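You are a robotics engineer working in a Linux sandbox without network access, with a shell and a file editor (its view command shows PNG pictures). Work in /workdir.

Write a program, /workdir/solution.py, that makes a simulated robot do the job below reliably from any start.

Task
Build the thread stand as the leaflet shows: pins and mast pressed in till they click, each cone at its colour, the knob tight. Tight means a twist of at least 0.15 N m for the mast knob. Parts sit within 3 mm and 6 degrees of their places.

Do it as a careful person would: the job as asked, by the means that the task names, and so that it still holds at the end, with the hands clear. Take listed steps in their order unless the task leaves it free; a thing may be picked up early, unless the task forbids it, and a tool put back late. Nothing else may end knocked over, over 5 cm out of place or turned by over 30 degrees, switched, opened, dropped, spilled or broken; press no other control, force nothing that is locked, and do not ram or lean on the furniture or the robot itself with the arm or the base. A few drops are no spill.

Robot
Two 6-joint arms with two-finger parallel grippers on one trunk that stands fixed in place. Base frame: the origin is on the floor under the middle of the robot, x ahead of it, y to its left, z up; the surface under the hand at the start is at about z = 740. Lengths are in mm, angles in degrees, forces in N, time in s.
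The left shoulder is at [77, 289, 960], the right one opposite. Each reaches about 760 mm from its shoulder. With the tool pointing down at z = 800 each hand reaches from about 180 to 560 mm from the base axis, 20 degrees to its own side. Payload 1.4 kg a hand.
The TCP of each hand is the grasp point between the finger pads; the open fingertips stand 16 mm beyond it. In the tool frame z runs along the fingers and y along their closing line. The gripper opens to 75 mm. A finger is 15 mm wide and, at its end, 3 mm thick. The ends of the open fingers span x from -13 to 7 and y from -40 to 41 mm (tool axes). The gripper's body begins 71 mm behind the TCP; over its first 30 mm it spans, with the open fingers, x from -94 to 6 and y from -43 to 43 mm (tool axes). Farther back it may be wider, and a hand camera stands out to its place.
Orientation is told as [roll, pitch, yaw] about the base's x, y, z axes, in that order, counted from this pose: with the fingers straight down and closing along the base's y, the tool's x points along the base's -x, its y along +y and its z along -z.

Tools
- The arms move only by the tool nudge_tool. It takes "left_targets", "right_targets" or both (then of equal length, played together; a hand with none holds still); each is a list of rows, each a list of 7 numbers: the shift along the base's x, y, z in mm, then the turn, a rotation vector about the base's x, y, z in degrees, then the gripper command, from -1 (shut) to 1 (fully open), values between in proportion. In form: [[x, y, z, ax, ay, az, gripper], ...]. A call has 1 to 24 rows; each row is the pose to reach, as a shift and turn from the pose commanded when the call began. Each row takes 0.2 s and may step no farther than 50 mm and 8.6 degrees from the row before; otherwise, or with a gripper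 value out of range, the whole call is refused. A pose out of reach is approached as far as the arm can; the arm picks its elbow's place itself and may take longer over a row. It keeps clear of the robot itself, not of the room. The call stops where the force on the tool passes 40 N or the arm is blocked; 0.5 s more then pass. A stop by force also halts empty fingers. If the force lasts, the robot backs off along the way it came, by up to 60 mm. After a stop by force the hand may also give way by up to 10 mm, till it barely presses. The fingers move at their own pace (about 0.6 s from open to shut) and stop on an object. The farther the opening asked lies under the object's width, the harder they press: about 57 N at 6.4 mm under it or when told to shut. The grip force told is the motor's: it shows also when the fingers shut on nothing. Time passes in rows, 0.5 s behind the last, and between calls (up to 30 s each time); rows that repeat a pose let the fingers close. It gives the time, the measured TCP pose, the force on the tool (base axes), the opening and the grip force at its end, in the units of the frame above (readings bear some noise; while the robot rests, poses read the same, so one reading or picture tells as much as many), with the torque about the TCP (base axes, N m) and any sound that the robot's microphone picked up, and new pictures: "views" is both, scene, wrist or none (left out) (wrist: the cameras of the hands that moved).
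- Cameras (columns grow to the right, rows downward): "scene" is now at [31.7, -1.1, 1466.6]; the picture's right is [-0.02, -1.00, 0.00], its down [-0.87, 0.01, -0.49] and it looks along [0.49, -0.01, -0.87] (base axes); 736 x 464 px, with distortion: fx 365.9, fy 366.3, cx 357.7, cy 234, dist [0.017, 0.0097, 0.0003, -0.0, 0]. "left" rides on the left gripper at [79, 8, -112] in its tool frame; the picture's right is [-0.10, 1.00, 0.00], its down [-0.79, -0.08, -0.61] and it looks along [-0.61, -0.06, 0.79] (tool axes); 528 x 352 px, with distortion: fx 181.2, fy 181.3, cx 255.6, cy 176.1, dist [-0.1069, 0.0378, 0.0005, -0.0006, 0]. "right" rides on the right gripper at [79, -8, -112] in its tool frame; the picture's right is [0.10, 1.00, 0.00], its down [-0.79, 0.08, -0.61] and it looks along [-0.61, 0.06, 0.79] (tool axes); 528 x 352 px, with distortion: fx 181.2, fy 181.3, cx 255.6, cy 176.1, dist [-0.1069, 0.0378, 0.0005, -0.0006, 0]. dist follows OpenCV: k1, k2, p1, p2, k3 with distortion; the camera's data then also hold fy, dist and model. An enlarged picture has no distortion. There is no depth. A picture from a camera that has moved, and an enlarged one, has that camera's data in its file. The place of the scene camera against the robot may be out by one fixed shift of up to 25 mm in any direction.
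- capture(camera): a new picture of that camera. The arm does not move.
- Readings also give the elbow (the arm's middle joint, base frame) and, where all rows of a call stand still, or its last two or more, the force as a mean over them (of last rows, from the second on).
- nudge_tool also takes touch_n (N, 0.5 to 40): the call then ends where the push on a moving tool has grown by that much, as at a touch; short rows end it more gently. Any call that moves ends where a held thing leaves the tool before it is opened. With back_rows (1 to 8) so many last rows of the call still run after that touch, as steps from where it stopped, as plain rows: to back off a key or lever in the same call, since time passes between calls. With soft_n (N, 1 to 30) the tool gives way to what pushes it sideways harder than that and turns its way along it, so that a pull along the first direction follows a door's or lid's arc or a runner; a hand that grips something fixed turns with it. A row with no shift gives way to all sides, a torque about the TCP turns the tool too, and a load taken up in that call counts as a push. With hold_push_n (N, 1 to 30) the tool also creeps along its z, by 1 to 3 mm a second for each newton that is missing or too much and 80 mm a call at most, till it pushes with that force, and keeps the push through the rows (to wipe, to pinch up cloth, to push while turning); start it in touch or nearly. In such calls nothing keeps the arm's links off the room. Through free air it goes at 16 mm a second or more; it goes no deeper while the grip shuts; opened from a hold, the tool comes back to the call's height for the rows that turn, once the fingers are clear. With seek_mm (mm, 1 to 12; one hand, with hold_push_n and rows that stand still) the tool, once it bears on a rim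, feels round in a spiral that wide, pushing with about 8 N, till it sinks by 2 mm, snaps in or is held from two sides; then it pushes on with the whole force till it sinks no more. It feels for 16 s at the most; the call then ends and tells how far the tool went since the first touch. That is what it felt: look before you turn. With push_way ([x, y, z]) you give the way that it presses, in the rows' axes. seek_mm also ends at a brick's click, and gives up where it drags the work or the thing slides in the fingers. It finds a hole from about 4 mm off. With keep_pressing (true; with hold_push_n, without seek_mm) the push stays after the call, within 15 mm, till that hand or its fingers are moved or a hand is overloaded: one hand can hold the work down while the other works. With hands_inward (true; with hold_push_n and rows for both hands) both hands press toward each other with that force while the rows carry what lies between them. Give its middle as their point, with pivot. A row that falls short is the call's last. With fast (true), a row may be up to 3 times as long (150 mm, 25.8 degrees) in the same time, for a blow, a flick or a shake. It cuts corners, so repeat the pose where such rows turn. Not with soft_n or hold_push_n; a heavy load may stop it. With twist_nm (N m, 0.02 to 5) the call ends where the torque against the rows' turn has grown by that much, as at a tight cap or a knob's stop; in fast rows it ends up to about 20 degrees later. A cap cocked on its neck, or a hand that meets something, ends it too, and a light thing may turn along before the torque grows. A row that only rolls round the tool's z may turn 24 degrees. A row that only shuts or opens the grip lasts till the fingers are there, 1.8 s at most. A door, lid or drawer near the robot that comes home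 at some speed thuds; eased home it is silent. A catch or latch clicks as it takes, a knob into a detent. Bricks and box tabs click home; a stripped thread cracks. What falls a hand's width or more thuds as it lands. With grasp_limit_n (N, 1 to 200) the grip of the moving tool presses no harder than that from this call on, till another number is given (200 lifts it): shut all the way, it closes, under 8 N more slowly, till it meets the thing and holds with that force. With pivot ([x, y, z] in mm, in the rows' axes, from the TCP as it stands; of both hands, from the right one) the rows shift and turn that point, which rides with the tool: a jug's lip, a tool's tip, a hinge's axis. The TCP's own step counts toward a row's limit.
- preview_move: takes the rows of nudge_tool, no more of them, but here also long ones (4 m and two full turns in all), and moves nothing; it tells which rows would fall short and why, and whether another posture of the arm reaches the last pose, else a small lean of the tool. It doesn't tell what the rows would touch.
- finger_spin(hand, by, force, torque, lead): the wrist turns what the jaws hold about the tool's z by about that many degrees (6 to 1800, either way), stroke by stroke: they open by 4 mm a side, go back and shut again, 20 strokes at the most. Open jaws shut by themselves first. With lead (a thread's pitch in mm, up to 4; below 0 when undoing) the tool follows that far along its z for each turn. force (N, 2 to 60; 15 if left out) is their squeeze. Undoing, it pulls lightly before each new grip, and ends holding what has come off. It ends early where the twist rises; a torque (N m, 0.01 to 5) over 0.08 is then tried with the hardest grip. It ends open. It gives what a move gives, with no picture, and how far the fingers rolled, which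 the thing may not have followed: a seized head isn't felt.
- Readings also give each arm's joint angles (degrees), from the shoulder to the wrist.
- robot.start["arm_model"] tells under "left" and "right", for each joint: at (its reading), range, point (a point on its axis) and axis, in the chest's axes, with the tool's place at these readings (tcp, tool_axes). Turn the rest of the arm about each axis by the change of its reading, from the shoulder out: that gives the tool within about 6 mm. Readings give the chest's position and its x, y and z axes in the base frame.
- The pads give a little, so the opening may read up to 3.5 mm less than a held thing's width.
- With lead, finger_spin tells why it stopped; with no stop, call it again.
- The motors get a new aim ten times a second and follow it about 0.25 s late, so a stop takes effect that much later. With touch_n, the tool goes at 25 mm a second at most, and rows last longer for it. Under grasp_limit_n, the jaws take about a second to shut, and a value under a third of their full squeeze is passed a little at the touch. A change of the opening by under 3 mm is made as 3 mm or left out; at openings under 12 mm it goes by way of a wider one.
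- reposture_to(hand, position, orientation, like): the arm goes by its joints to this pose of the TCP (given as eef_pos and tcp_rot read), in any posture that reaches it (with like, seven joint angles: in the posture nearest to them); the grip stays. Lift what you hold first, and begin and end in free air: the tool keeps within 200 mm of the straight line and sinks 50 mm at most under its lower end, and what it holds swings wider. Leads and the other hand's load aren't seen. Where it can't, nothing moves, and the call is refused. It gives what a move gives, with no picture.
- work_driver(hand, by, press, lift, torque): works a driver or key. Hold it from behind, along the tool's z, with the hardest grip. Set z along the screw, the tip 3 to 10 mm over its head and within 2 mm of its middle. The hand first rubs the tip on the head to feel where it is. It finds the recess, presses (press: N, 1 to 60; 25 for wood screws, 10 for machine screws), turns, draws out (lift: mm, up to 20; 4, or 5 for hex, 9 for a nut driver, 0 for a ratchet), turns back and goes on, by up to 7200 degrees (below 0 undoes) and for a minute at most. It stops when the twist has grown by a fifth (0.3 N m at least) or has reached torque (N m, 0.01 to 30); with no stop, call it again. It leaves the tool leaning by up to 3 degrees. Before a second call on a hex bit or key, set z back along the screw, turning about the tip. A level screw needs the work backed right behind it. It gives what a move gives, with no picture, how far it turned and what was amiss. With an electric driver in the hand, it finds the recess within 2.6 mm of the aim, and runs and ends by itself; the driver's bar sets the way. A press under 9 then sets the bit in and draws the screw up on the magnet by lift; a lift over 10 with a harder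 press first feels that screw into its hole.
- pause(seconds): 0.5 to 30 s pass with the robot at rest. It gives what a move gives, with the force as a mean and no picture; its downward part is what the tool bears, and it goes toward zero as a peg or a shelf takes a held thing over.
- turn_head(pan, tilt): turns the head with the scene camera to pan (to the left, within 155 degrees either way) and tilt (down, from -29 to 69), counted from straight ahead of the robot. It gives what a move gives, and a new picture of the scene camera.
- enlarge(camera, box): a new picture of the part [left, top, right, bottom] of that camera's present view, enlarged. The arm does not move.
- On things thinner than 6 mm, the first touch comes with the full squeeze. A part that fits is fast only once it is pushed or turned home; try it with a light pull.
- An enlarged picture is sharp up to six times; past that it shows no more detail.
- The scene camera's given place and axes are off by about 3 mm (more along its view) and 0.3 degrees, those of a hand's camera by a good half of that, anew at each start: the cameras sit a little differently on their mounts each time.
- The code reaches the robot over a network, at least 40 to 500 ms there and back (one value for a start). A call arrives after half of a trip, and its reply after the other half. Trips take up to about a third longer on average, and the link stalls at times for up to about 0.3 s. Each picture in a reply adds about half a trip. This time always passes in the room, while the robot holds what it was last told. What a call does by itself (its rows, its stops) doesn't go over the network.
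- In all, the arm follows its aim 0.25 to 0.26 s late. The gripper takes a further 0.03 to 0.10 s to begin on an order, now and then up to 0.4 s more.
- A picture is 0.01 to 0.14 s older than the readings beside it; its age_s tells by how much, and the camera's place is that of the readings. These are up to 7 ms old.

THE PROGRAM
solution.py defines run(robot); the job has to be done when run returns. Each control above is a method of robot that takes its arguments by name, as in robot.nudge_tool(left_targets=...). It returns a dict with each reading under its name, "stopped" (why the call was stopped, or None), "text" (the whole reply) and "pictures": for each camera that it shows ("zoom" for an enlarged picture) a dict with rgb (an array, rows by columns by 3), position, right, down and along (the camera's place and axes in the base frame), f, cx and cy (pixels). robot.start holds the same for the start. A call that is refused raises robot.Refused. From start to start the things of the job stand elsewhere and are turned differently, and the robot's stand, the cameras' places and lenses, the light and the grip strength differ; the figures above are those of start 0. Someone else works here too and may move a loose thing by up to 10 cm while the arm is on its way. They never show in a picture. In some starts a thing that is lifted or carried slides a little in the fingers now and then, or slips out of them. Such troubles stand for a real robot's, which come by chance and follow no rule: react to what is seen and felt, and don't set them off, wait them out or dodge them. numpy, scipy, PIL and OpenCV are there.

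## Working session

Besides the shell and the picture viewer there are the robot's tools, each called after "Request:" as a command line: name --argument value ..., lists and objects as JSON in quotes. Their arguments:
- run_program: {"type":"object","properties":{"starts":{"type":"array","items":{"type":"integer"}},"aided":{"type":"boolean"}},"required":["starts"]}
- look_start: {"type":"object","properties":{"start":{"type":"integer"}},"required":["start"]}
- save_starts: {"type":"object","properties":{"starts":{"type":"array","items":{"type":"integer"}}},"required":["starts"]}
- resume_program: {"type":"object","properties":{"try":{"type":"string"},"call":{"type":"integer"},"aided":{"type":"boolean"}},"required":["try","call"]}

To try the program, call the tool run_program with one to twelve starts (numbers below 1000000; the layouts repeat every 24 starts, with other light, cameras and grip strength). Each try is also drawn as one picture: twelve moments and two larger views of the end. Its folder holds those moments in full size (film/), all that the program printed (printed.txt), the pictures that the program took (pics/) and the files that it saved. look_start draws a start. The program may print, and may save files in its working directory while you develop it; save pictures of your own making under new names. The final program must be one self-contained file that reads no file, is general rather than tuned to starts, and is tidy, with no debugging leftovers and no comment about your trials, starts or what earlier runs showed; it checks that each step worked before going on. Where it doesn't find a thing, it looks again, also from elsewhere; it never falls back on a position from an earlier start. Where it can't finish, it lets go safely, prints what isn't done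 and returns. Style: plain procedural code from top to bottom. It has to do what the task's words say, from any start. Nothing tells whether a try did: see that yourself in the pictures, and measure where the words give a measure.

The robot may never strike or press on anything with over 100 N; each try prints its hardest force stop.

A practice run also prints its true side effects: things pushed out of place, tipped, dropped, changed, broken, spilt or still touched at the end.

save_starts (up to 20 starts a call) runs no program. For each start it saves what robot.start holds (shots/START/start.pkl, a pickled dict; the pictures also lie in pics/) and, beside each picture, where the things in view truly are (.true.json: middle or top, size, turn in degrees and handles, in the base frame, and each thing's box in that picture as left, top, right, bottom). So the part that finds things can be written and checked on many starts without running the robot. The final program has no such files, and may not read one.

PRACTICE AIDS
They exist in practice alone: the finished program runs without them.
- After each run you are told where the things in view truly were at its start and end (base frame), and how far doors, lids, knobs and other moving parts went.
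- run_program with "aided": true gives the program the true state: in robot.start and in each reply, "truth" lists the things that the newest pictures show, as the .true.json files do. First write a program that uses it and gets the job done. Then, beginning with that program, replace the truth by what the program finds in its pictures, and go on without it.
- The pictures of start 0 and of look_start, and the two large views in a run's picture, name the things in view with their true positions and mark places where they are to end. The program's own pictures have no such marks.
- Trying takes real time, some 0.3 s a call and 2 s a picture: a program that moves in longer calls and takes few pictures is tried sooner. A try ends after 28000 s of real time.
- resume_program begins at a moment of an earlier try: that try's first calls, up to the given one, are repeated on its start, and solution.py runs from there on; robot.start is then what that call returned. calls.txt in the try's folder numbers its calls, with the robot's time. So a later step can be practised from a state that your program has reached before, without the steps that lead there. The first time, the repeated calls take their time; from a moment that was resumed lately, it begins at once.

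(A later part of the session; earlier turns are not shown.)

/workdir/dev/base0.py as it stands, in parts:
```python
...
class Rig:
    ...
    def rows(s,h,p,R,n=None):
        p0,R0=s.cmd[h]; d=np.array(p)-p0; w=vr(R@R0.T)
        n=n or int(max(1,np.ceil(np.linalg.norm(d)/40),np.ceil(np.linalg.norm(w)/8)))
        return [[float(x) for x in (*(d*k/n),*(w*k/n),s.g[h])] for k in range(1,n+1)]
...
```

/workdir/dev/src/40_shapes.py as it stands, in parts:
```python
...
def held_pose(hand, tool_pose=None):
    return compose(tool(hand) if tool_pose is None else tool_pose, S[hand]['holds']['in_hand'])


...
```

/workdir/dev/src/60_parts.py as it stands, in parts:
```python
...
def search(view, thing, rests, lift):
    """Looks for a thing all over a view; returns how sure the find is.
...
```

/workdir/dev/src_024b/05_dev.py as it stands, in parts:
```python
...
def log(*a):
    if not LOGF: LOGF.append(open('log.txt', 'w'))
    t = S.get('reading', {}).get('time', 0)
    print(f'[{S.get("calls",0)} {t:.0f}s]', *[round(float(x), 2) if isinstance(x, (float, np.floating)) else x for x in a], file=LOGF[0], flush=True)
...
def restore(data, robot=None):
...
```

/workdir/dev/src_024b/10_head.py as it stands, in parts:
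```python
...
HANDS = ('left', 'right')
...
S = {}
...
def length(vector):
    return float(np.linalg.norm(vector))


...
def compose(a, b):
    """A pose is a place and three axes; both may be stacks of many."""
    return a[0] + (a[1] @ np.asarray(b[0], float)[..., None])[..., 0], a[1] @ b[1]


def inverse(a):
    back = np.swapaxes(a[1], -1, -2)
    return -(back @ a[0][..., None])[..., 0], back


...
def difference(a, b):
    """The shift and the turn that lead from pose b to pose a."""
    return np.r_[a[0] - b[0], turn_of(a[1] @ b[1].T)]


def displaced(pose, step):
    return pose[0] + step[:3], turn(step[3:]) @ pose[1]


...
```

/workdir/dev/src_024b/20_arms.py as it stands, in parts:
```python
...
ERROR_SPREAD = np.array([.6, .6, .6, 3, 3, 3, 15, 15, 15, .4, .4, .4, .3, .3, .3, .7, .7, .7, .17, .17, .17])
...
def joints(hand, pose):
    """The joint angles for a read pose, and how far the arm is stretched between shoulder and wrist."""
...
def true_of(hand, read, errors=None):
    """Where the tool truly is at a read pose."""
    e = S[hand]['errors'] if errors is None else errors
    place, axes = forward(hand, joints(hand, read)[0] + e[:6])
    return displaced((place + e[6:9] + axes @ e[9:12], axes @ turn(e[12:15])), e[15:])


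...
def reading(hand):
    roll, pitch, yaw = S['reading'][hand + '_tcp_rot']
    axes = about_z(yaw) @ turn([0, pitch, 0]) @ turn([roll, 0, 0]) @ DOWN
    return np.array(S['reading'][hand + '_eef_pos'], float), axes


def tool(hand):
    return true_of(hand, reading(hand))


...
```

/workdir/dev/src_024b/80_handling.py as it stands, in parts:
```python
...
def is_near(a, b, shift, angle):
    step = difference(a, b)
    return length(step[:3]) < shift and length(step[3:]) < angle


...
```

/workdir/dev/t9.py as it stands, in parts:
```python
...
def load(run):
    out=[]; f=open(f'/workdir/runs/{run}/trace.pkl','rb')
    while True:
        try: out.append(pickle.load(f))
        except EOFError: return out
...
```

```bash
cd /workdir/runs; grep -h "say mount" 024_start47/log.txt 023_start67/log.txt | cut -c1-120; cat > /tmp/k5.py <<'EOF'
import pickle,numpy as np
with open('/workdir/runs/023_start67/trace.pkl','rb') as f:
    while 1:
        try: n,kw,r,c=pickle.load(f)
        except EOFError: break
        h='left' if 'left_targets' in kw else 'right'
        if 646<=n<=668: print(n,len(kw[h+'_targets']),np.round(kw[h+'_targets'][-1],1),r['time'],r[h+'_eef_pos'],r[h+'_tcp_rot'],r[h+'_joint angles'])
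EOF
python3 /tmp/k5.py; cd ../dev; python3 - <<'EOF'
from off import *
for n in (651,661,666):
    d=pickle.load(open(f'/workdir/runs/023_start67/0{n}_held.pkl','rb')); S.clear(); S.update(d['S']); v=d['view']; h=v['camera']; print(n,v['read'][0],reading(h)[0],v['position'],[k for k in v])
EOF
```

```text
[12 28s] say mount left [  78.4    8.3 -112.3] [-1.5 -1.2 -0.1] 0.98
[16 32s] say mount left [  78.1    7.9 -112.2] [-1.3 -0.9 -0.1] 0.97
[20 37s] say mount left [  78.7    8.2 -112.3] [-1.8 -1.1  0. ] 0.97
[25 48s] say mount right [  80.    -7.8 -112.3] [-0.9 -1.3  2.4] 0.93
[29 53s] say mount right [  79.9   -7.3 -112.7] [-0.7 -1.6  3. ] 0.92
[33 57s] say mount right [  79.8   -7.1 -112.9] [-0.8 -1.7  3.1] 0.9
[13 33s] say mount left [  79.3    8.6 -112.4] [-1.6 -1.3  0.6] 0.64
[17 37s] say mount left [  78.8    8.6 -112.7] [-0.9 -1.3  0.8] 0.68
[21 42s] say mount left [  79.3    8.7 -113. ] [-1.4 -1.1  0.6] 0.75
[26 52s] say mount right [  79.4   -8.6 -112. ] [ 0.7  1.2 -1.5] 0.89
[30 56s] say mount right [  79.2   -8.7 -111.9] [ 0.8  1.3 -1.6] 0.9
[34 61s] say mount right [  79.9   -8.7 -112.4] [ 0.3  1.1 -1. ] 0.92
646 1 [-3.1 -0.1  5.5 -0.1  1.1 -0.4 -1. ] 1018.8 [430.9, -261.8, 777.3] [2.5, 37.9, -55.1] [-10.0, 66.2, 0.0, 65.7, 75.1, 62.2, 39.1]
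647 3 [ 0.1 -0.7 21.4 -0.   0.1 -0.1 -1. ] 1020.1 [431.2, -262.0, 798.5] [2.3, 38.1, -55.2] [-10.0, 63.9, 0.0, 65.4, 78.1, 62.2, 39.1]
648 15 [109.4 170.5 170.8  -0.7   0.6 -30.3  -1. ] 1023.9 [539.4, -92.6, 972.5] [1.8, 37.1, -85.8] [8.5, 53.5, 0.0, 42.3, 78.7, 53.2, 96.7]
652 4 [ -1.   -0.7 -14.7  -7.7   0.2  -0.   -1. ] 1026.8 [540.0, -91.8, 961.1] [1.7, 30.9, -85.8] [10.0, 54.8, 0.0, 39.2, 80.5, 59.5, 97.8]
654 3 [-1.6  2.1 -3.8  0.4  0.3  0.6 -1. ] 1028.5 [536.2, -90.4, 955.4] [0.4, 30.8, -86.3] [10.2, 54.8, 0.0, 40.5, 80.4, 59.5, 97.8]
655 3 [ 1.8  0.1  0.9  0.1 -0.4 -0.1 -1. ] 1029.9 [538.7, -90.5, 957.5] [1.1, 30.9, -86.0] [10.1, 55.1, 0.0, 39.5, 80.5, 59.5, 97.8]
656 3 [-1.1 -0.1  1.6  0.   0.   0.  -1. ] 1031.2 [538.7, -90.4, 957.8] [1.1, 30.9, -86.0] [10.1, 55.0, 0.0, 39.5, 80.5, 59.5, 97.8]
657 3 [-1.2 -0.2 -2.3 -0.1  0.5 -0.  -1. ] 1032.5 [536.7, -90.4, 954.8] [0.4, 31.3, -86.4] [10.1, 54.7, 0.0, 41.0, 79.9, 59.0, 97.8]
658 3 [ 2.4  0.3  4.7  0.6 -0.9 -0.1 -1. ] 1033.9 [537.7, -90.6, 956.7] [0.9, 31.3, -86.2] [10.0, 54.6, 0.0, 40.8, 79.9, 59.0, 97.8]
659 4 [ -0.2  -0.  -10.7  -0.2   1.2  -0.   -1. ] 1035.4 [537.7, -89.7, 953.6] [0.2, 31.7, -86.5] [10.0, 55.4, 0.0, 40.2, 80.2, 58.6, 97.8]
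662 3 [-1.   1.  24.4  0.4 -0.   0.1 -1. ] 1037.8 [539.4, -89.2, 975.8] [1.0, 31.8, -86.1] [10.1, 57.7, 0.0, 30.8, 86.6, 58.6, 97.8]
663 3 [ 2.  -1.1  2.7 -1.3 -2.5  0.8 -1. ] 1039.2 [539.4, -90.7, 973.6] [1.5, 30.4, -85.7] [10.2, 57.1, 0.0, 31.7, 86.0, 60.0, 97.7]
667 4 [ -1.9   1.6 -12.2   1.7   0.5   0.2  -1. ] 1042.2 [537.6, -91.2, 959.2] [1.5, 31.0, -85.3] [10.0, 54.9, 0.0, 39.6, 80.7, 59.3, 97.0]
651 [540.2 -93.9 971.6] [539.4 -92.6 972.5] [ 528.5  -99.  1109.2] ['position', 'right', 'down', 'along', 'f', 'cx', 'cy', 'age_s', 'camera', 'read', 'pose', 'jpg', 'png']
661 [538.6 -91.5 952.8] [537.7 -89.7 953.6] [ 529.2  -83.3 1090.4] ['position', 'right', 'down', 'along', 'f', 'cx', 'cy', 'age_s', 'camera', 'read', 'pose', 'jpg', 'png']
666 [540.2 -92.4 972.6] [539.4 -90.7 973.6] [ 527.9  -81.3 1109.8] ['position', 'right', 'down', 'along', 'f', 'cx', 'cy', 'age_s', 'camera', 'read', 'pose', 'jpg', 'png']
```

```bash
cd /workdir/dev; cat > k6.py <<'EOF'
from off import *
import glob
from scipy.optimize import least_squares
for run in sorted(glob.glob('/workdir/runs/02[34]_start*'))[:12]:
    D={h:[] for h in HANDS}; last=None
    for f in sorted(glob.glob(run+'/*_held.pkl')+glob.glob(run+'/*_take.pkl')):
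        d=pickle.load(open(f,'rb')); S.clear(); S.update(d['S']); v=d['view']; h=v['camera']
        if 'second' in d or f.endswith('take.pkl'): D[h].append((v['read'],reading(h),compose(v['pose'],inverse(S[h]['mount']))))
    o=[]
    for h in HANDS:
        if len(D[h])<12: continue
        for k in (0,1):
            def res(e): return np.r_[np.concatenate([difference(true_of(h,d[k],np.r_[e,np.zeros(6)]),d[2])*[1,1,1,4,4,4] for d in D[h]]),e/ERROR_SPREAD[:15]/2]
            r=least_squares(res,np.zeros(15),loss='soft_l1',max_nfev=15); x=r.fun[:-15].reshape(-1,6)
            o.append(f"{h[0]}{'CR'[k]} {np.sqrt((x[:,:3]**2).sum(1).mean()):.2f}mm {np.sqrt((x[:,3:]**2).sum(1).mean())/4:.2f}d")
    print(run[14:],*o,sep=' | ')
EOF
python3 k6.py
```

```text
023_start39 | rC 2.44mm 0.70d | rR 2.43mm 0.66d
023_start45 | lC 1.55mm 0.30d | lR 1.51mm 0.30d | rC 2.23mm 0.49d | rR 2.24mm 0.46d
023_start52 | lC 2.04mm 0.55d | lR 2.09mm 0.58d | rC 1.02mm 0.31d | rR 1.09mm 0.31d
023_start55 | lC 1.24mm 0.27d | lR 1.22mm 0.28d | rC 1.62mm 0.34d | rR 1.60mm 0.34d
023_start56 | rC 1.40mm 0.28d | rR 1.42mm 0.30d
023_start67 | rC 0.97mm 0.20d | rR 0.96mm 0.20d
023_start68 | rC 2.79mm 0.45d | rR 2.45mm 0.33d
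023_start85 | lC 1.76mm 0.44d | lR 1.86mm 0.46d | rC 1.49mm 0.32d | rR 1.36mm 0.34d
024_start24 | lC 1.02mm 0.22d | lR 1.20mm 0.24d | rC 4.70mm 0.47d | rR 1.06mm 0.24d
024_start26 | lC 1.19mm 0.32d | lR 1.11mm 0.31d | rC 1.75mm 0.44d | rR 1.83mm 0.44d
024_start30 | rC 1.91mm 0.36d | rR 1.94mm 0.37d
024_start33 | rC 1.92mm 0.48d | rR 1.94mm 0.50d
```

```bash
cd /workdir/dev; awk -F'[][ ]' '$2>=731 && $2<=739' ../runs/024_start47/log.txt | cut -c1-170; python3 - <<'EOF'
from off import *
v,t=restore('/workdir/runs/024_start47/0737_held.pkl'); h='right'
print('errors',S[h]['errors']); print('tool',tool(h)[0],'read',reading(h)[0],'knob',held_pose(h)[0]-S['base'][0],held_pose(h)[1][:,2], joints(h,reading(h)))
print('view read',v['read'][0],joints(h,v['read']),true_of(h,v['read'])[0])
v,t=restore('/workdir/runs/024_start47/0745_held.pkl'); print('errors',S[h]['errors']); print('tool',tool(h)[0],'read',reading(h)[0],'knob',held_pose(h)[0]-S['base'][0])
EOF
```

```text
[731 1218s] shut right at [ 273.8 -190.   759.5] miss [ 3.5  2.1 -1.  -0.5  0.1 -0.2] F [-6.9, -2.7, 8.9] T [-0.01, 0.09, -0.03] w 24.4 g 17.7
[733 1220s] travel right 970 70 1.01 28
[736 1229s] locate right  [ 0.1 -0.1 -0.1 -0.  -0.  -0. ] 0.16 23
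[736 1229s] locate right WIDE [-8.   1.1  0.5  0.1  1.9 -0.2] 0.24 45
[736 1229s] locate FAILED
[737 1229s] held knob [ 4.6  2.3  0.7 -1.   0.7  0.8] 0.77 ev 0.93 w 24.4
[737 1229s] say offer 0 0
[739 1233s] locate right  [ 0.1 -0.2  0.2  0.   0.1  0. ] 0.21 47
[739 1233s] locate right WIDE [ 9.5  4.4  6.6  1.6 -2.8  0.3] 0.85 163
errors [-0.2  0.4  0.1  3.2 -2.4  1.4 11.2  5.1 -0.1  0.8  0.7 -1.  -0.1 -0.4 -0.3  0.   0.   0.   0.  -0.  -0. ]
tool [565.  -56.6 974.4] read [570.1 -61.7 980.5] knob [ 30.6  28.2 187.7] [ 0.1 -0.1  1. ] (array([ 19.9,  59.8,  18.4,  71.5,  64.8, -30.3]), np.float64(515.8236363927299))
view read [566.5 -62.8 976.5] (array([ 19.9,  61.1,  16.4,  73.6,  64.8, -30.4]), np.float64(516.1043826776365)) [561.4 -57.7 970.8]
errors [-0.2  0.4  0.1  3.2 -2.5  1.3 11.2  5.2  0.1  0.8  0.6 -0.9 -0.  -0.4 -0.3 -1.3  0.7  3.2 -0.1 -0.3  0. ]
tool [524.6 -86.2 946.4] read [531.2 -92.3 950.3] knob [-11.9  -4.1 156.1]
```

```bash
cd /workdir/dev; cat > k7.py <<'EOF'
from off import *
import glob
A=[]
for run in sorted(glob.glob('/workdir/runs/02[34]_start*')):
    if run.endswith('24_start42'): continue
    T=[]
    with open(run+'/trace.pkl','rb') as f:
        while 1:
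            try: T.append(pickle.load(f))
            except EOFError: break
    cum=np.zeros(3); cnt=0; hist=[]
    for (n,kw,r,c),(n2,kw2,r2,c2) in zip(T,T[1:]):
        h='left' if 'left_targets' in kw else 'right'
        if kw.get('touch_n')==10:
            cnt+=1
            if not r['stopped']: cum=cum+difference(displaced(c[h][0],np.array(kw[h+'_targets'][-1][:6])),c2[h][0])[:3]
            hist.append(length(cum))
            if kw2.get('touch_n')!=10:
                A.append((max(hist),cnt,run[14:],n,cum,r[h+'_force'],hist,bool(r['stopped']))); cum=np.zeros(3); cnt=0; hist=[]
m=np.array([a[0] for a in A]); print(len(A),np.percentile(m,[50,75,90,95,98,99,100]))
for a in sorted(A,key=lambda a:-a[0])[:22]: print(a[2],a[3],'n',a[1],a[4],'F',a[5],np.round(a[6]).astype(int),'STOP'*a[7])
EOF
python3 k7.py
```

```text
1319 [ 1.8  3.3  5.2  6.2  7.5  9.4 90.1]
023_start45 697 n 12 [-80.2 -22.3 -34.4] F [7.3, 1.3, 24.7] [ 6 16 29 41 50 60 69 74 81 84 90 90] 
023_start56 417 n 6 [-35.   15.7  -7.5] F [1.2, 1.7, 4.6] [ 7 19 28 36 40 39] 
023_start56 434 n 5 [-34.7  12.6  -7.1] F [1.1, 1.9, 4.7] [18 25 32 36 38] 
024_start47 730 n 12 [23.3 21.1  1.1] F [-8.5, -4.0, 10.2] [ 5 10 11 16 18 21 23 24 27 31 32 32] 
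024_start47 473 n 6 [ 3.2  3.8 12. ] F [2.0, 2.7, -1.2] [ 2 11 15 16 12 13] 
024_start47 573 n 4 [ 4.1  3.1 13.2] F [3.8, 4.4, 0.0] [ 6  9 12 14] 
024_start40 460 n 4 [ 2.5  1.4 11. ] F [-1.4, -1.7, -0.8] [ 9 14 12 11] 
023_start56 562 n 10 [-0.2  2.   6.7] F [-1.7, -3.4, 0.1] [ 1  2  5  6  9  4 13 12  9  7] 
023_start45 931 n 12 [ -5.5  -3.1 -10.3] F [0.9, 1.2, 4.1] [ 1  2  3  5  6  7  9 10 10 12 12 12] 
023_start55 1125 n 2 [6.2 0.9 8.9] F [4.2, 1.4, 1.6] [ 8 11] 
024_start26 470 n 3 [4.8 0.2 8.6] F [-0.6, 0.4, -1.7] [ 4  9 10] 
023_start45 593 n 3 [ 5.1 -0.7  8.4] F [3.9, -0.1, -0.5] [ 8  6 10] 
023_start52 506 n 3 [-2.8  0.3  1.1] F [-4.8, 1.0, 0.6] [10  3  3] 
023_start85 648 n 3 [ 2.2 -4.8  7.7] F [3.4, -4.0, -1.2] [3 7 9] 
023_start52 190 n 5 [2.4 2.7 8.6] F [1.7, 1.9, -0.6] [0 3 6 8 9] 
023_start55 752 n 5 [2.4 0.4 7.5] F [4.1, 1.4, 0.4] [9 5 5 8 8] 
024_start47 480 n 6 [-3.1 -3.2 -4.2] F [-3.2, -2.9, 0.3] [3 9 8 7 5 6] 
023_start67 184 n 4 [-4.2 -6.2  4. ] F [0.4, 1.3, -1.4] [5 5 6 8] 
024_start47 248 n 3 [0.7 2.3 8.1] F [0.5, 1.7, -1.1] [6 8 8] 
023_start39 879 n 2 [3.7 1.2 7.1] F [1.0, 0.2, -1.1] [4 8] 
024_start35 750 n 3 [4.2 1.8 6.6] F [3.0, 0.1, 0.5] [4 6 8] 
024_start24 495 n 4 [2.5 0.2 7.5] F [4.9, 0.3, -1.6] [3 7 6 8] 
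```

```bash
cd /workdir/runs; awk -F'[][ ]' '$2>=680 && $2<=712' 023_start45/log.txt | grep -v "locate\|inspect" | cut -c1-230; echo; awk -F'[][ ]' '$2>=409 && $2<=446' 023_start56/log.txt | grep -v "locate\|inspect\|travel" | cut -c1-230
```

```text
[683 1053s] say head [ 0.   0.1 -0. ] 1.0 127
[683 1053s] held mast [ 3.1  0.3 -1.6 -0.   1.2 -0.2] 0.86 ev 0.81 w 13.2
[683 1053s] say offer 0 0
[697 1073s] settle right 11 [-8.8 -2.3  0. ] 3.59 [-0.3  1.   0.5]
[698 1074s] say dipped [-3.1 -1.2  2.5] [5.6, 0.8, 38.2]
[701 1076s] say dip [-3.7 -1.1  1.7] read [-3.6 -1.4  1.6] tilt 1.24 [5.8, 1.5, 36.1]
[702 1078s] travel right 0 0 2.0 1
[706 1080s] say head [ 0.2  0.  -0. ] 1.0 125
[706 1080s] held mast [-1.5 -0.1  0.8 -0.2 -0.9 -0. ] 0.9 ev 0.82 w 13.2
[706 1080s] say offer 0 0
[709 1082s]   SAYS nudge_tool stopped in row 3 (right hand): the force on the tool passed its limit at 41 N (the readings are from after the stop); the commanded pose is now the measured one | stops so far: 1, the hardest at 41 N
[709 1084s] settle right 0 [14.1  1.1  0. ] -10.72 [-0.7  0.3 -0.2]
[710 1084s]   SAYS nudge_tool None | stops so far: 1, the hardest at 41 N
[710 1085s] say dipped [-44.6  -6.5 -12.7] [2.6, -1.9, 22.0]
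[711 1085s]   SAYS nudge_tool None | stops so far: 1, the hardest at 41 N
[712 1091s]   SAYS nudge_tool None | stops so far: 1, the hardest at 41 N

[409 551s]   SAYS nudge_tool None | the right forearm leant on something, up to 5 N
[411 552s] take holder [ 0.1  0.1  0.1  0.1 -0.1 -0. ] 0.8 ev 0.56 w 39.0
[412 552s]   SAYS nudge_tool None | the right forearm leant on something, up to 6 N
[413 554s]   SAYS nudge_tool None | the right forearm leant on something, up to 11 N
[414 556s]   SAYS nudge_tool None | the right forearm leant on something, up to 14 N
[415 557s]   SAYS nudge_tool None | the right forearm leant on something, up to 19 N
[416 558s]   SAYS nudge_tool None | the right forearm leant on something, up to 19 N
[417 560s]   SAYS nudge_tool None | the right forearm leant on something, up to 19 N
[417 561s] settle right 6 [0.6 0.9 0. ] -0.5 [0.2 0.5 0.4]
[418 561s]   SAYS nudge_tool stopped in row 7 (right hand): the arm was blocked (forearm on something outside); the commanded pose is now the measured one | the right forearm leant on something, up to 45 N | hardest press of base,
[419 562s]   SAYS nudge_tool stopped in row 11 (right hand): the arm was blocked (forearm on something outside); the commanded pose is now the measured one | the right forearm leant on something, up to 45 N | hardest press of base
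[419 565s] say TROUBLE the fingers met something above the holder
[420 565s]   SAYS nudge_tool None | the right forearm leant on something, up to 20 N | hardest press of base, trunk or arm so far: 45 N | stops so far: 2
[421 566s]   SAYS nudge_tool None | the right forearm leant on something, up to 13 N | hardest press of base, trunk or arm so far: 45 N | stops so far: 2
[422 568s]   SAYS nudge_tool None | hardest press of base, trunk or arm so far: 45 N | stops so far: 2
[423 574s]   SAYS nudge_tool None | hardest press of base, trunk or arm so far: 45 N | stops so far: 2
[425 575s] ==== PLAN holder right 17.41 from [-187. -179.   -5.] LYING to [  -1. -122.    5.] last grip [-6.   0.  23.5] tilt 53 margin 35 J [-21.  22. 148.  -4.  37. -68.] > tilt 45 margin 46 J [ -9.  54.  88.  30.  44. 103.] cpu
[426 575s]   SAYS nudge_tool None | hardest press of base, trunk or arm so far: 45 N | stops so far: 2
[427 582s]   SAYS nudge_tool None | the right forearm leant on something, up to 7 N | hardest press of base, trunk or arm so far: 45 N | stops so far: 2
[429 583s] take holder [-0.1  0.2  0.1  0.2 -0.2  0.1] 0.78 ev 0.55 w 39.0
[430 583s]   SAYS nudge_tool None | the right forearm leant on something, up to 13 N | hardest press of base, trunk or arm so far: 45 N | stops so far: 2
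[431 585s]   SAYS nudge_tool None | the right forearm leant on something, up to 15 N | hardest press of base, trunk or arm so far: 45 N | stops so far: 2
[432 586s]   SAYS nudge_tool None | the right forearm leant on something, up to 20 N | hardest press of base, trunk or arm so far: 45 N | stops so far: 2
[433 588s]   SAYS nudge_tool None | the right forearm leant on something, up to 20 N | hardest press of base, trunk or arm so far: 45 N | stops so far: 2
[434 589s]   SAYS nudge_tool None | the right forearm leant on something, up to 21 N | hardest press of base, trunk or arm so far: 45 N | stops so far: 2
[434 590s] settle right 5 [-0.7  0.5  0. ] -0.16 [0.3 0.6 0. ]
[435 590s]   SAYS nudge_tool stopped in row 6 (right hand): the arm was blocked (forearm on something outside); the commanded pose is now the measured one | the right forearm leant on something, up to 44 N | hardest press of base,
[436 592s]   SAYS nudge_tool stopped in row 10 (right hand): the arm was blocked (forearm on something outside); the commanded pose is now the measured one | the right forearm leant on something, up to 43 N | hardest press of base
[436 595s] say TROUBLE the fingers met something above the holder
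[437 595s]   SAYS nudge_tool None | the right forearm leant on something, up to 21 N | hardest press of base, trunk or arm so far: 45 N | stops so far: 4
[438 596s]   SAYS nudge_tool None | the right forearm leant on something, up to 14 N | hardest press of base, trunk or arm so far: 45 N | stops so far: 4
[439 598s]   SAYS nudge_tool None | hardest press of base, trunk or arm so far: 45 N | stops so far: 4
[440 603s]   SAYS nudge_tool None | hardest press of base, trunk or arm so far: 45 N | stops so far: 4
[442 604s] ==== PLAN holder right 18.71 from [-187. -179.   -5.] LYING to [  -1. -122.    5.] last grip [-10.8  -0.   24.3] tilt 38 margin 39 J [-28.  30. 146.   0.  50.  98.] > tilt 60 margin 103 J [  7.  34. 130. -44.  82.  -1.]
[443 604s]   SAYS nudge_tool None | hardest press of base, trunk or arm so far: 45 N | stops so far: 4
[445 610s] take holder [ 0.4 -0.1  0.  -0.   1.3  0.1] 0.97 ev 1.0 w 38.0
[445 610s] settle right 0 [1.4 1.  0. ] -1.35 [0.6 0.7 0.6]
[446 610s]   SAYS nudge_tool None | hardest press of base, trunk or arm so far: 45 N | stops so far: 4
```

```bash
cd /workdir/dev; cat > k8.py <<'EOF'
from off import *
import glob
A=[]
for run in sorted(glob.glob('/workdir/runs/02[34]_start*')):
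    last=None
    for f in sorted(glob.glob(run+'/*_held.pkl')):
        d=pickle.load(open(f,'rb')); S.clear(); S.update(d['S']); v=d['view']; h=v['camera']; x=difference(v['read'],reading(h))
        if last and last[0]==h and is_near(last[1],reading(h),35,6): A.append((length((x-last[2])[:3]),f[14:],(x-last[2])[:3],length(difference(last[1],reading(h))[:3])))
        last=(h,reading(h),x)
m=np.array([a[0] for a in A]); print(len(A),np.round(np.percentile(m,[25,50,75,90,95,100]),2).tolist())
for a in sorted(A,key=lambda a:-a[0])[:6]: print(a[1:])
EOF
python3 k8.py; grep -n "enlarge" ../runs/024_start47/calls.txt | head -2
```

```text
278 [0.28, 0.38, 0.54, 0.74, 1.0, 2.16]
('024_start24/0262_held.pkl', array([-1.8,  1.1,  0.4]), 26.01115145471265)
('024_start26/0346_held.pkl', array([0.3, 0.1, 1.8]), 28.310598722033458)
('023_start85/0412_held.pkl', array([0.9, 0.8, 1.1]), 29.045653719618706)
('023_start52/0384_held.pkl', array([0.8, 0.7, 1.2]), 25.53056991138262)
('023_start45/0767_held.pkl', array([0.9, 0.8, 1. ]), 2.5337718918639824)
('024_start30/0318_held.pkl', array([0.6, 0.5, 1.3]), 20.68453528605371)
5:5 8.4 s enlarge
6:6 9.0 s enlarge
```

```bash
cd /workdir; ls runs/024_start46 | grep -v "^[0-9]"; ls runs/024_start46/film | tail -4; ls runs/024_start46/pics | tail -3; for d in runs/02[34]_*; do echo ${d#runs/} $(grep "say inspect" $d/log.txt | tail -4 | grep -v knob | sed 's/.*inspect \([a-z]*\) [0-9.]* [0-9.]* \[ *\([-0-9.]*\) *\([-0-9.]*\).*/\1(\2,\3)/' | tr '\n' ' '); done; awk -F'[][ ]' '$2>=425 && $2<=505' runs/024_start46/log.txt | grep -v "locate\|travel\|say head\|offer" | cut -c1-190
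```

```text
calls.txt
film
film.png
log.txt
pics
printed.txt
solution.py
trace.pkl
08_732s.png
09_907s.png
10_1065s.png
11_1227s.png
879_zoom.png
880_zoom.json
880_zoom.png
023_start39 yellow(0.8,1.3) green(0.,0.2) red(0.5,-1.5) blue(3.,-0.7)
023_start45 [876 1274s] say inspect mast -0.11 0.04 [ 0.2 0.1 0. -0.2 0.2 -0. ] False mast(1.,1.) mast(2.5,-0.9) [1108 1579s] say inspect mast -0.02 0.15 [ 1.7 0.6 0.1 0. 0. -0.2] False
023_start52 yellow(2.4,0.2) green(-0.2,2.2) red(2.,1.2) blue(2.6,0.6)
023_start55 yellow(1.7,0.4) green(0.8,0.5) red(2.2,0.3) blue(3.,0.6)
023_start56 yellow(1.9,0.1) green(2.7,-0.2) red(1.3,-1.6) blue(2.2,-0.6)
023_start67 yellow(2.4,0.1) green(0.5,-1.8) red(0.,0.5) blue(2.6,1.)
023_start68 yellow(1.,2.) green(2.,0.1) red(-1.2,0.1) blue(2.,-0.3)
023_start85 yellow(0.3,1.1) green(1.5,-0.2) red(3.3,0.4) blue(2.5,-1.6)
024_start24 yellow(1.8,1.) green(1.8,0.3) red(1.7,0.3) blue(1.4,0.)
024_start26 bar(0.3,0.2) bar(-0.,0.3)
024_start30 yellow(2.2,-0.2) green(2.7,0.1) red(-0.7,-0.3) blue(0.5,-0.9)
024_start33 holder(0.2,0.1) holder(1.1,0.1) holder(-0.6,-0.6) holder(1.2,0.3)
024_start35 yellow(2.7,-0.2) green(2.5,0.4) red(2.1,-1.) blue(0.,-0.9)
024_start40 yellow(2.,1.2) green(2.3,0.5) red(2.2,-0.3) blue(-0.3,0.)
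024_start42 holder(0.8,5.4) holder(1.,1.6) holder(0.4,3.9) holder(1.,4.1)
024_start46 yellow(2.8,-0.5) green(-1.3,1.5) red(3.1,0.1) blue(2.3,-0.9)
024_start47 yellow(2.7,0.8) green(1.3,1.3) red(1.2,1.1) blue(-0.9,0.7)
[427 582s] settle left 3 [ 1.3 -0.9  0. ] 1.05 [ 0.1 -0.3  0. ]
[428 586s] lowered left at [480.3 -96.  828.1] miss [ 1.2 -0.7  4.7 -0.5 -0.  -0. ] F [-1.1, 0.8, 0.6] T [0.03, 0.02, 0.02] w 37.1 g 14.4
[434 597s] say inspect blue 0.74 0.68 [ 2.3 -1.1 -0.   0.  -0.2  0. ] True
[434 597s] say DONE blue [ 2.3 -1.1 -0. ]
[434 597s] ==== PLAN red left 7.11 from [-12. 248. -18.] up to [  0. -52.   5.] last grip [-3.2  0.  50.5] tilt 30 margin 139 J [  6.  24. 120.   1.  92.   6.] > tilt 30 margin 69 J [39. 47.
[437 604s] take red [ 1.  -0.6  0.1 -0.1 -0.9 -0. ] 0.72 ev 0.97 w 54.1
[439 606s] settle left 2 [-1.2 -0.6  0. ] -1.2 [ 0.1  0.3 -0.7]
[441 611s] settle left 1 [-0.2 -0.1  0. ] 0.1 [ 0.2  0.4 -0.6]
[442 613s] shut left at [465.9 271.2 800.6] miss [-0.8 -0.1 -0.9 -0.2 -0.3  0.6] F [-0.6, 0.0, 1.1] T [0.02, 0.02, 0.01] w 40.3 g 14.5
[448 618s] held red [ 2.3 -0.1 -1.   0.2  2.8 -0.1] 0.62 ev 0.65 w 40.3
[450 621s] settle left 0 [0.  0.9 0. ] -1.39 [-0.1  0.2 -0. ]
[451 625s] lowered left at [480.3 -24.7 825.2] miss [ 1.7  0.2  1.6 -0.  -0.3  0.3] F [-0.1, -0.2, 0.0] T [0.03, 0.03, 0.0] w 40.3 g 14.2
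[457 636s] say inspect red 0.77 0.63 [ 3.2  0.1 -0.   0.  -0.1 -0. ] True
[457 636s] say DONE red [ 3.2  0.1 -0. ]
[457 636s] ==== PLAN green left 7.09 from [140. 353. -29.] up to [-0. 52.  5.] last grip [-3.1  0.8 50.5] tilt 30 margin 48 J [ -9.  56.  66.  26.  78. -20.] > tilt 30 margin 127 J [30. 34. 
[460 641s] take green [-0.   1.7 -0.6  0.1  0.   0. ] 0.75 ev 0.91 w 53.3
[462 644s] settle left 2 [-1.8  0.1  0. ] 0.92 [-0.3  0.4 -0.2]
[466 651s] settle left 3 [-0.4  0.2  0. ] 0.96 [-0.3  0.7 -0.3]
[467 653s] shut left at [622.1 379.7 792.7] miss [ 3.4  0.4  2.9  0.4 -1.5  0.3] F [-0.7, 0.6, -0.3] T [-0.02, -0.01, -0.02] w 36.6 g 14.6
[473 659s] held green [-2.7 -0.1 -0.2  0.2 -2.1 -0.1] 0.65 ev 0.71 w 36.6
[476 663s] settle left 1 [-1.3  0.5  0. ] -0.16 [-0.2  0.2 -0. ]
[477 663s]   SAYS nudge_tool stopped in row 16 (left hand): the force on the tool changed by as much as was asked; the commanded pose now lies on the row's line, as far along as the tool got
[477 667s] lowered left at [479.8  78.2 827. ] miss [-1.3  1.7  1.3  0.4  0.2  0.2] F [-1.9, 0.3, 2.9] T [0.0, -0.02, -0.01] w 36.6 g 14.6
[482 676s] say inspect green 0.74 0.64 [-1.6  1.4 -0.  -0.1  0.1 -0. ] True
[482 676s] say DONE green [-1.6  1.4 -0. ]
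[482 676s] ==== PLAN yellow left 7.02 from [ 32. 336. -18.] up to [ -0. 122.   5.] last grip [-3.2  0.  50.5] tilt 30 margin 161 J [ -7.  32. 108.   6.  86.  -5.] > tilt 30 margin 149 J [ 19
[485 680s] take yellow [ 0.2 -0.5 -0.1 -0.1 -0.  -0. ] 0.81 ev 0.95 w 54.6
[488 684s] settle left 3 [-0.2  0.6  0. ] 0.0 [-0.2  0.   0.2]
[489 688s] settle left 0 [-0.8 -0.4  0. ] 0.51 [-0.2  0.1  0.2]
[490 690s] shut left at [510.7 359.8 799.3] miss [-0.1  0.3 -2.1  0.1 -0.2 -0.2] F [0.3, 0.3, 0.7] T [0.02, 0.07, 0.0] w 40.0 g 13.6
[496 695s] held yellow [ 1.6 -0.4 -0.3  0.2  1.2 -0.1] 0.61 ev 0.69 w 39.8
[498 698s] settle left 0 [0.3 1.  0. ] -0.9 [ 0.2 -0.1  0.1]
[499 702s] lowered left at [478.9 148.8 821. ] miss [-0.7  0.3 -1.7 -0.2  0.2  0.1] F [-0.2, -0.6, 1.4] T [0.07, 0.06, 0.0] w 39.8 g 13.8
[504 709s] say inspect yellow 0.81 0.66 [ 1.  -0.3 -0.  -0.1 -0.1 -0. ] True
[504 709s] say DONE yellow [ 1.  -0.3 -0. ]
```

```bash
cd /workdir; python3 - <<'EOF'
import json
for t in json.load(open('shots/3/pics/000_scene.true.json'))['things']:
    if 'cone' in t['name']: print({k:v for k,v in t.items() if k!='box'})
EOF
cat runs/024_start46/printed.txt | tail -5; ls dev/*.py | tr '\n' ' '
```

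```text
{'name': 'cone holder', 'centre': [393.0, -115.0, 766.0], 'size': [25.0, 25.0, 30.0], 'yaw': -88.0, 'tilt': 0, 'foot_top_z': [751.0, 781.0]}
{'name': 'yellow overlock cone', 'centre': [499.0, 223.0, 793.0], 'size': [48.0, 48.0, 85.0], 'yaw': 18.0, 'tilt': 0, 'foot_top_z': [751.0, 836.0]}
{'name': 'cone holder', 'centre': [408.0, -415.0, 766.0], 'size': [25.0, 25.0, 30.0], 'yaw': 42.0, 'tilt': 0, 'foot_top_z': [751.0, 781.0]}
{'name': 'green overlock cone', 'centre': [649.0, 192.0, 782.0], 'size': [48.0, 48.0, 85.0], 'yaw': 159.0, 'tilt': 0, 'foot_top_z': [740.0, 825.0]}
{'name': 'cone holder', 'centre': [248.0, -485.0, 766.0], 'size': [25.0, 25.0, 30.0], 'yaw': -117.0, 'tilt': 0, 'foot_top_z': [751.0, 781.0]}
{'name': 'red overlock cone', 'centre': [472.0, 72.0, 793.0], 'size': [48.0, 48.0, 85.0], 'yaw': 94.0, 'tilt': 0, 'foot_top_z': [751.0, 836.0]}
{'name': 'cone holder', 'centre': [282.0, -185.0, 766.0], 'size': [25.0, 25.0, 30.0], 'yaw': -65.0, 'tilt': 0, 'foot_top_z': [751.0, 781.0]}
{'name': 'blue overlock cone', 'centre': [542.0, 125.0, 793.0], 'size': [48.0, 48.0, 85.0], 'yaw': -104.0, 'tilt': 0, 'foot_top_z': [751.0, 836.0]}
The thread stand is built.
dev/base0.py dev/d1.py dev/d2.py dev/d3.py dev/d4.py dev/d5.py dev/d6.py dev/drop1.py dev/e1.py dev/e2.py dev/e3.py dev/e4.py dev/e5.py dev/e6.py dev/e7.py dev/e8.py dev/ed.py dev/edge0.py dev/f1.py dev/f2.py dev/f3.py dev/f4.py dev/g1.py dev/g2.py dev/h1.py dev/h10.py dev/h2.py dev/h3.py dev/h4.py dev/h5.py dev/h6.py dev/h7.py dev/h8.py dev/h9.py dev/k1.py dev/k2.py dev/k3.py dev/k4.py dev/k5.py dev/k6.py dev/k7.py dev/k8.py dev/kin0.py dev/l1.py dev/meas.py dev/mock.py dev/mont.py dev/off.py dev/p1.py dev/p5.py dev/p7.py dev/p8.py dev/q.py dev/t1.py dev/t10.py dev/t2.py dev/t3.py dev/t4.py dev/t5.py dev/t6.py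 dev/t7.py dev/t8.py dev/t9.py dev/tab.py dev/v.py dev/x0.py dev/x1.py dev/x2.py dev/x3.py dev/x4.py dev/x5.py dev/x6.py dev/x9.py dev/x_common.py dev/xprev.py 
```

```bash
cd /workdir/dev; cat > k9.py <<'EOF'
import glob,re,numpy as np,sys
np.set_printoptions(precision=1,suppress=True,linewidth=200)
num=lambda s:np.array([float(x) for x in re.findall(r'-?\d+\.?\d*',s)])
A=[]
for f in sorted(glob.glob(sys.argv[1] if len(sys.argv)>1 else '/workdir/runs/02[34]_*/log.txt')):
    low=None; fin={}; rows=[]
    for l in open(f):
        if 'lowered' in l: low=(l.split()[3],num(l.split('miss')[1].split('F')[0]),num(l.split('F')[1].split('T')[0]))
        m=re.search(r'DONE (yellow|green|red|blue) (\[.*\])',l)
        if m: rows.append((m[1],low,num(m[2])))
        m=re.search(r'inspect (yellow|green|red|blue) \S+ \S+ (\[.*\])',l)
        if m: fin[m[1]]=num(m[2])[:2]
    for c,low,d in rows: A.append(np.r_[low[0]=='left',low[1],d[:2],fin[c],low[2][2]])
A=np.array(A); print(len(A))
foot=A[:,1:3]+np.radians(np.c_[-A[:,5],A[:,4]])*50
for s in (0,1):
    k=A[:,0]==s; print('left' if s else 'right',k.sum(),'foot miss',foot[k].mean(0),foot[k].std(0),'z',A[k,3].mean().round(1),A[k,3].std().round(1),'done',A[k,7:9].mean(0),A[k,7:9].std(0),'done-miss',(A[k,7:9]-foot[k]).mean(0),(A[k,7:9]-foot[k]).std(0),'final-done',(A[k,9:11]-A[k,7:9]).mean(0),(A[k,9:11]-A[k,7:9]).std(0))
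print('radius',np.percentile(np.hypot(A[:,7],A[:,8]),[10,25,50,75,90,100]))
print(np.c_[foot,A[:,3],A[:,7:11]][np.argsort(foot[:,0])][::3].T)
EOF
python3 k9.py
```

```text
60
right 16 foot miss [ 0.4 -0. ] [1.8 0.7] z 0.1 0.7 done [ 1.1 -0.4] [1.4 0.9] done-miss [ 0.8 -0.4] [1.  0.9] final-done [-0.3  0.2] [0.3 0.1]
left 44 foot miss [ 0.5 -0.3] [1.  0.9] z 1.3 1.6 done [1.7 0.2] [1.  0.8] done-miss [1.2 0.5] [0.9 0.9] final-done [0.1 0.1] [0.6 0.2]
radius [0.9 1.5 2.  2.6 3.1 4.1]
[[-2.5 -1.5 -0.9 -0.8 -0.7 -0.3 -0.1  0.   0.2  0.3  0.4  0.6  0.9  1.   1.2  1.4  1.4  1.7  1.9  2. ]
 [ 0.4 -0.7 -0.6 -0.1 -1.3 -0.7 -1.  -1.6 -0.4 -0.6  0.6  0.2 -1.1 -0.1 -1.1 -0.2 -1.4 -0.4  1.4 -1.5]
 [-0.4 -0.7 -0.7  3.9 -0.  -0.5  3.4  1.9 -0.2  1.2  0.1  1.5 -0.9  0.6  3.2  0.2  4.9  4.  -0.7 -0.1]
 [ 0.2 -0.7  0.4  1.4  2.4  1.5  2.4  2.4  1.1  0.9  2.1  2.   3.1  2.9  2.5  2.8  1.6  1.6  1.3  1.8]
 [ 0.9 -0.1 -1.   1.2 -0.   1.5 -0.6 -1.2  1.   1.3 -0.1 -0.4 -0.1  0.3  0.4 -0.3 -0.1 -0.4  1.  -1.7]
 [ 0.3 -1.2  0.   1.3  1.7  3.3  2.2  2.1  1.1  0.8  1.9  2.   2.7  2.5  2.3  2.7  2.4  1.4  1.2  1.3]
 [ 1.1  0.1 -0.9  1.3  0.3  0.4 -0.3 -1.   1.   1.3  0.1 -0.4  0.1  0.4  0.5 -0.2  0.1  0.   1.1 -1.6]]
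```

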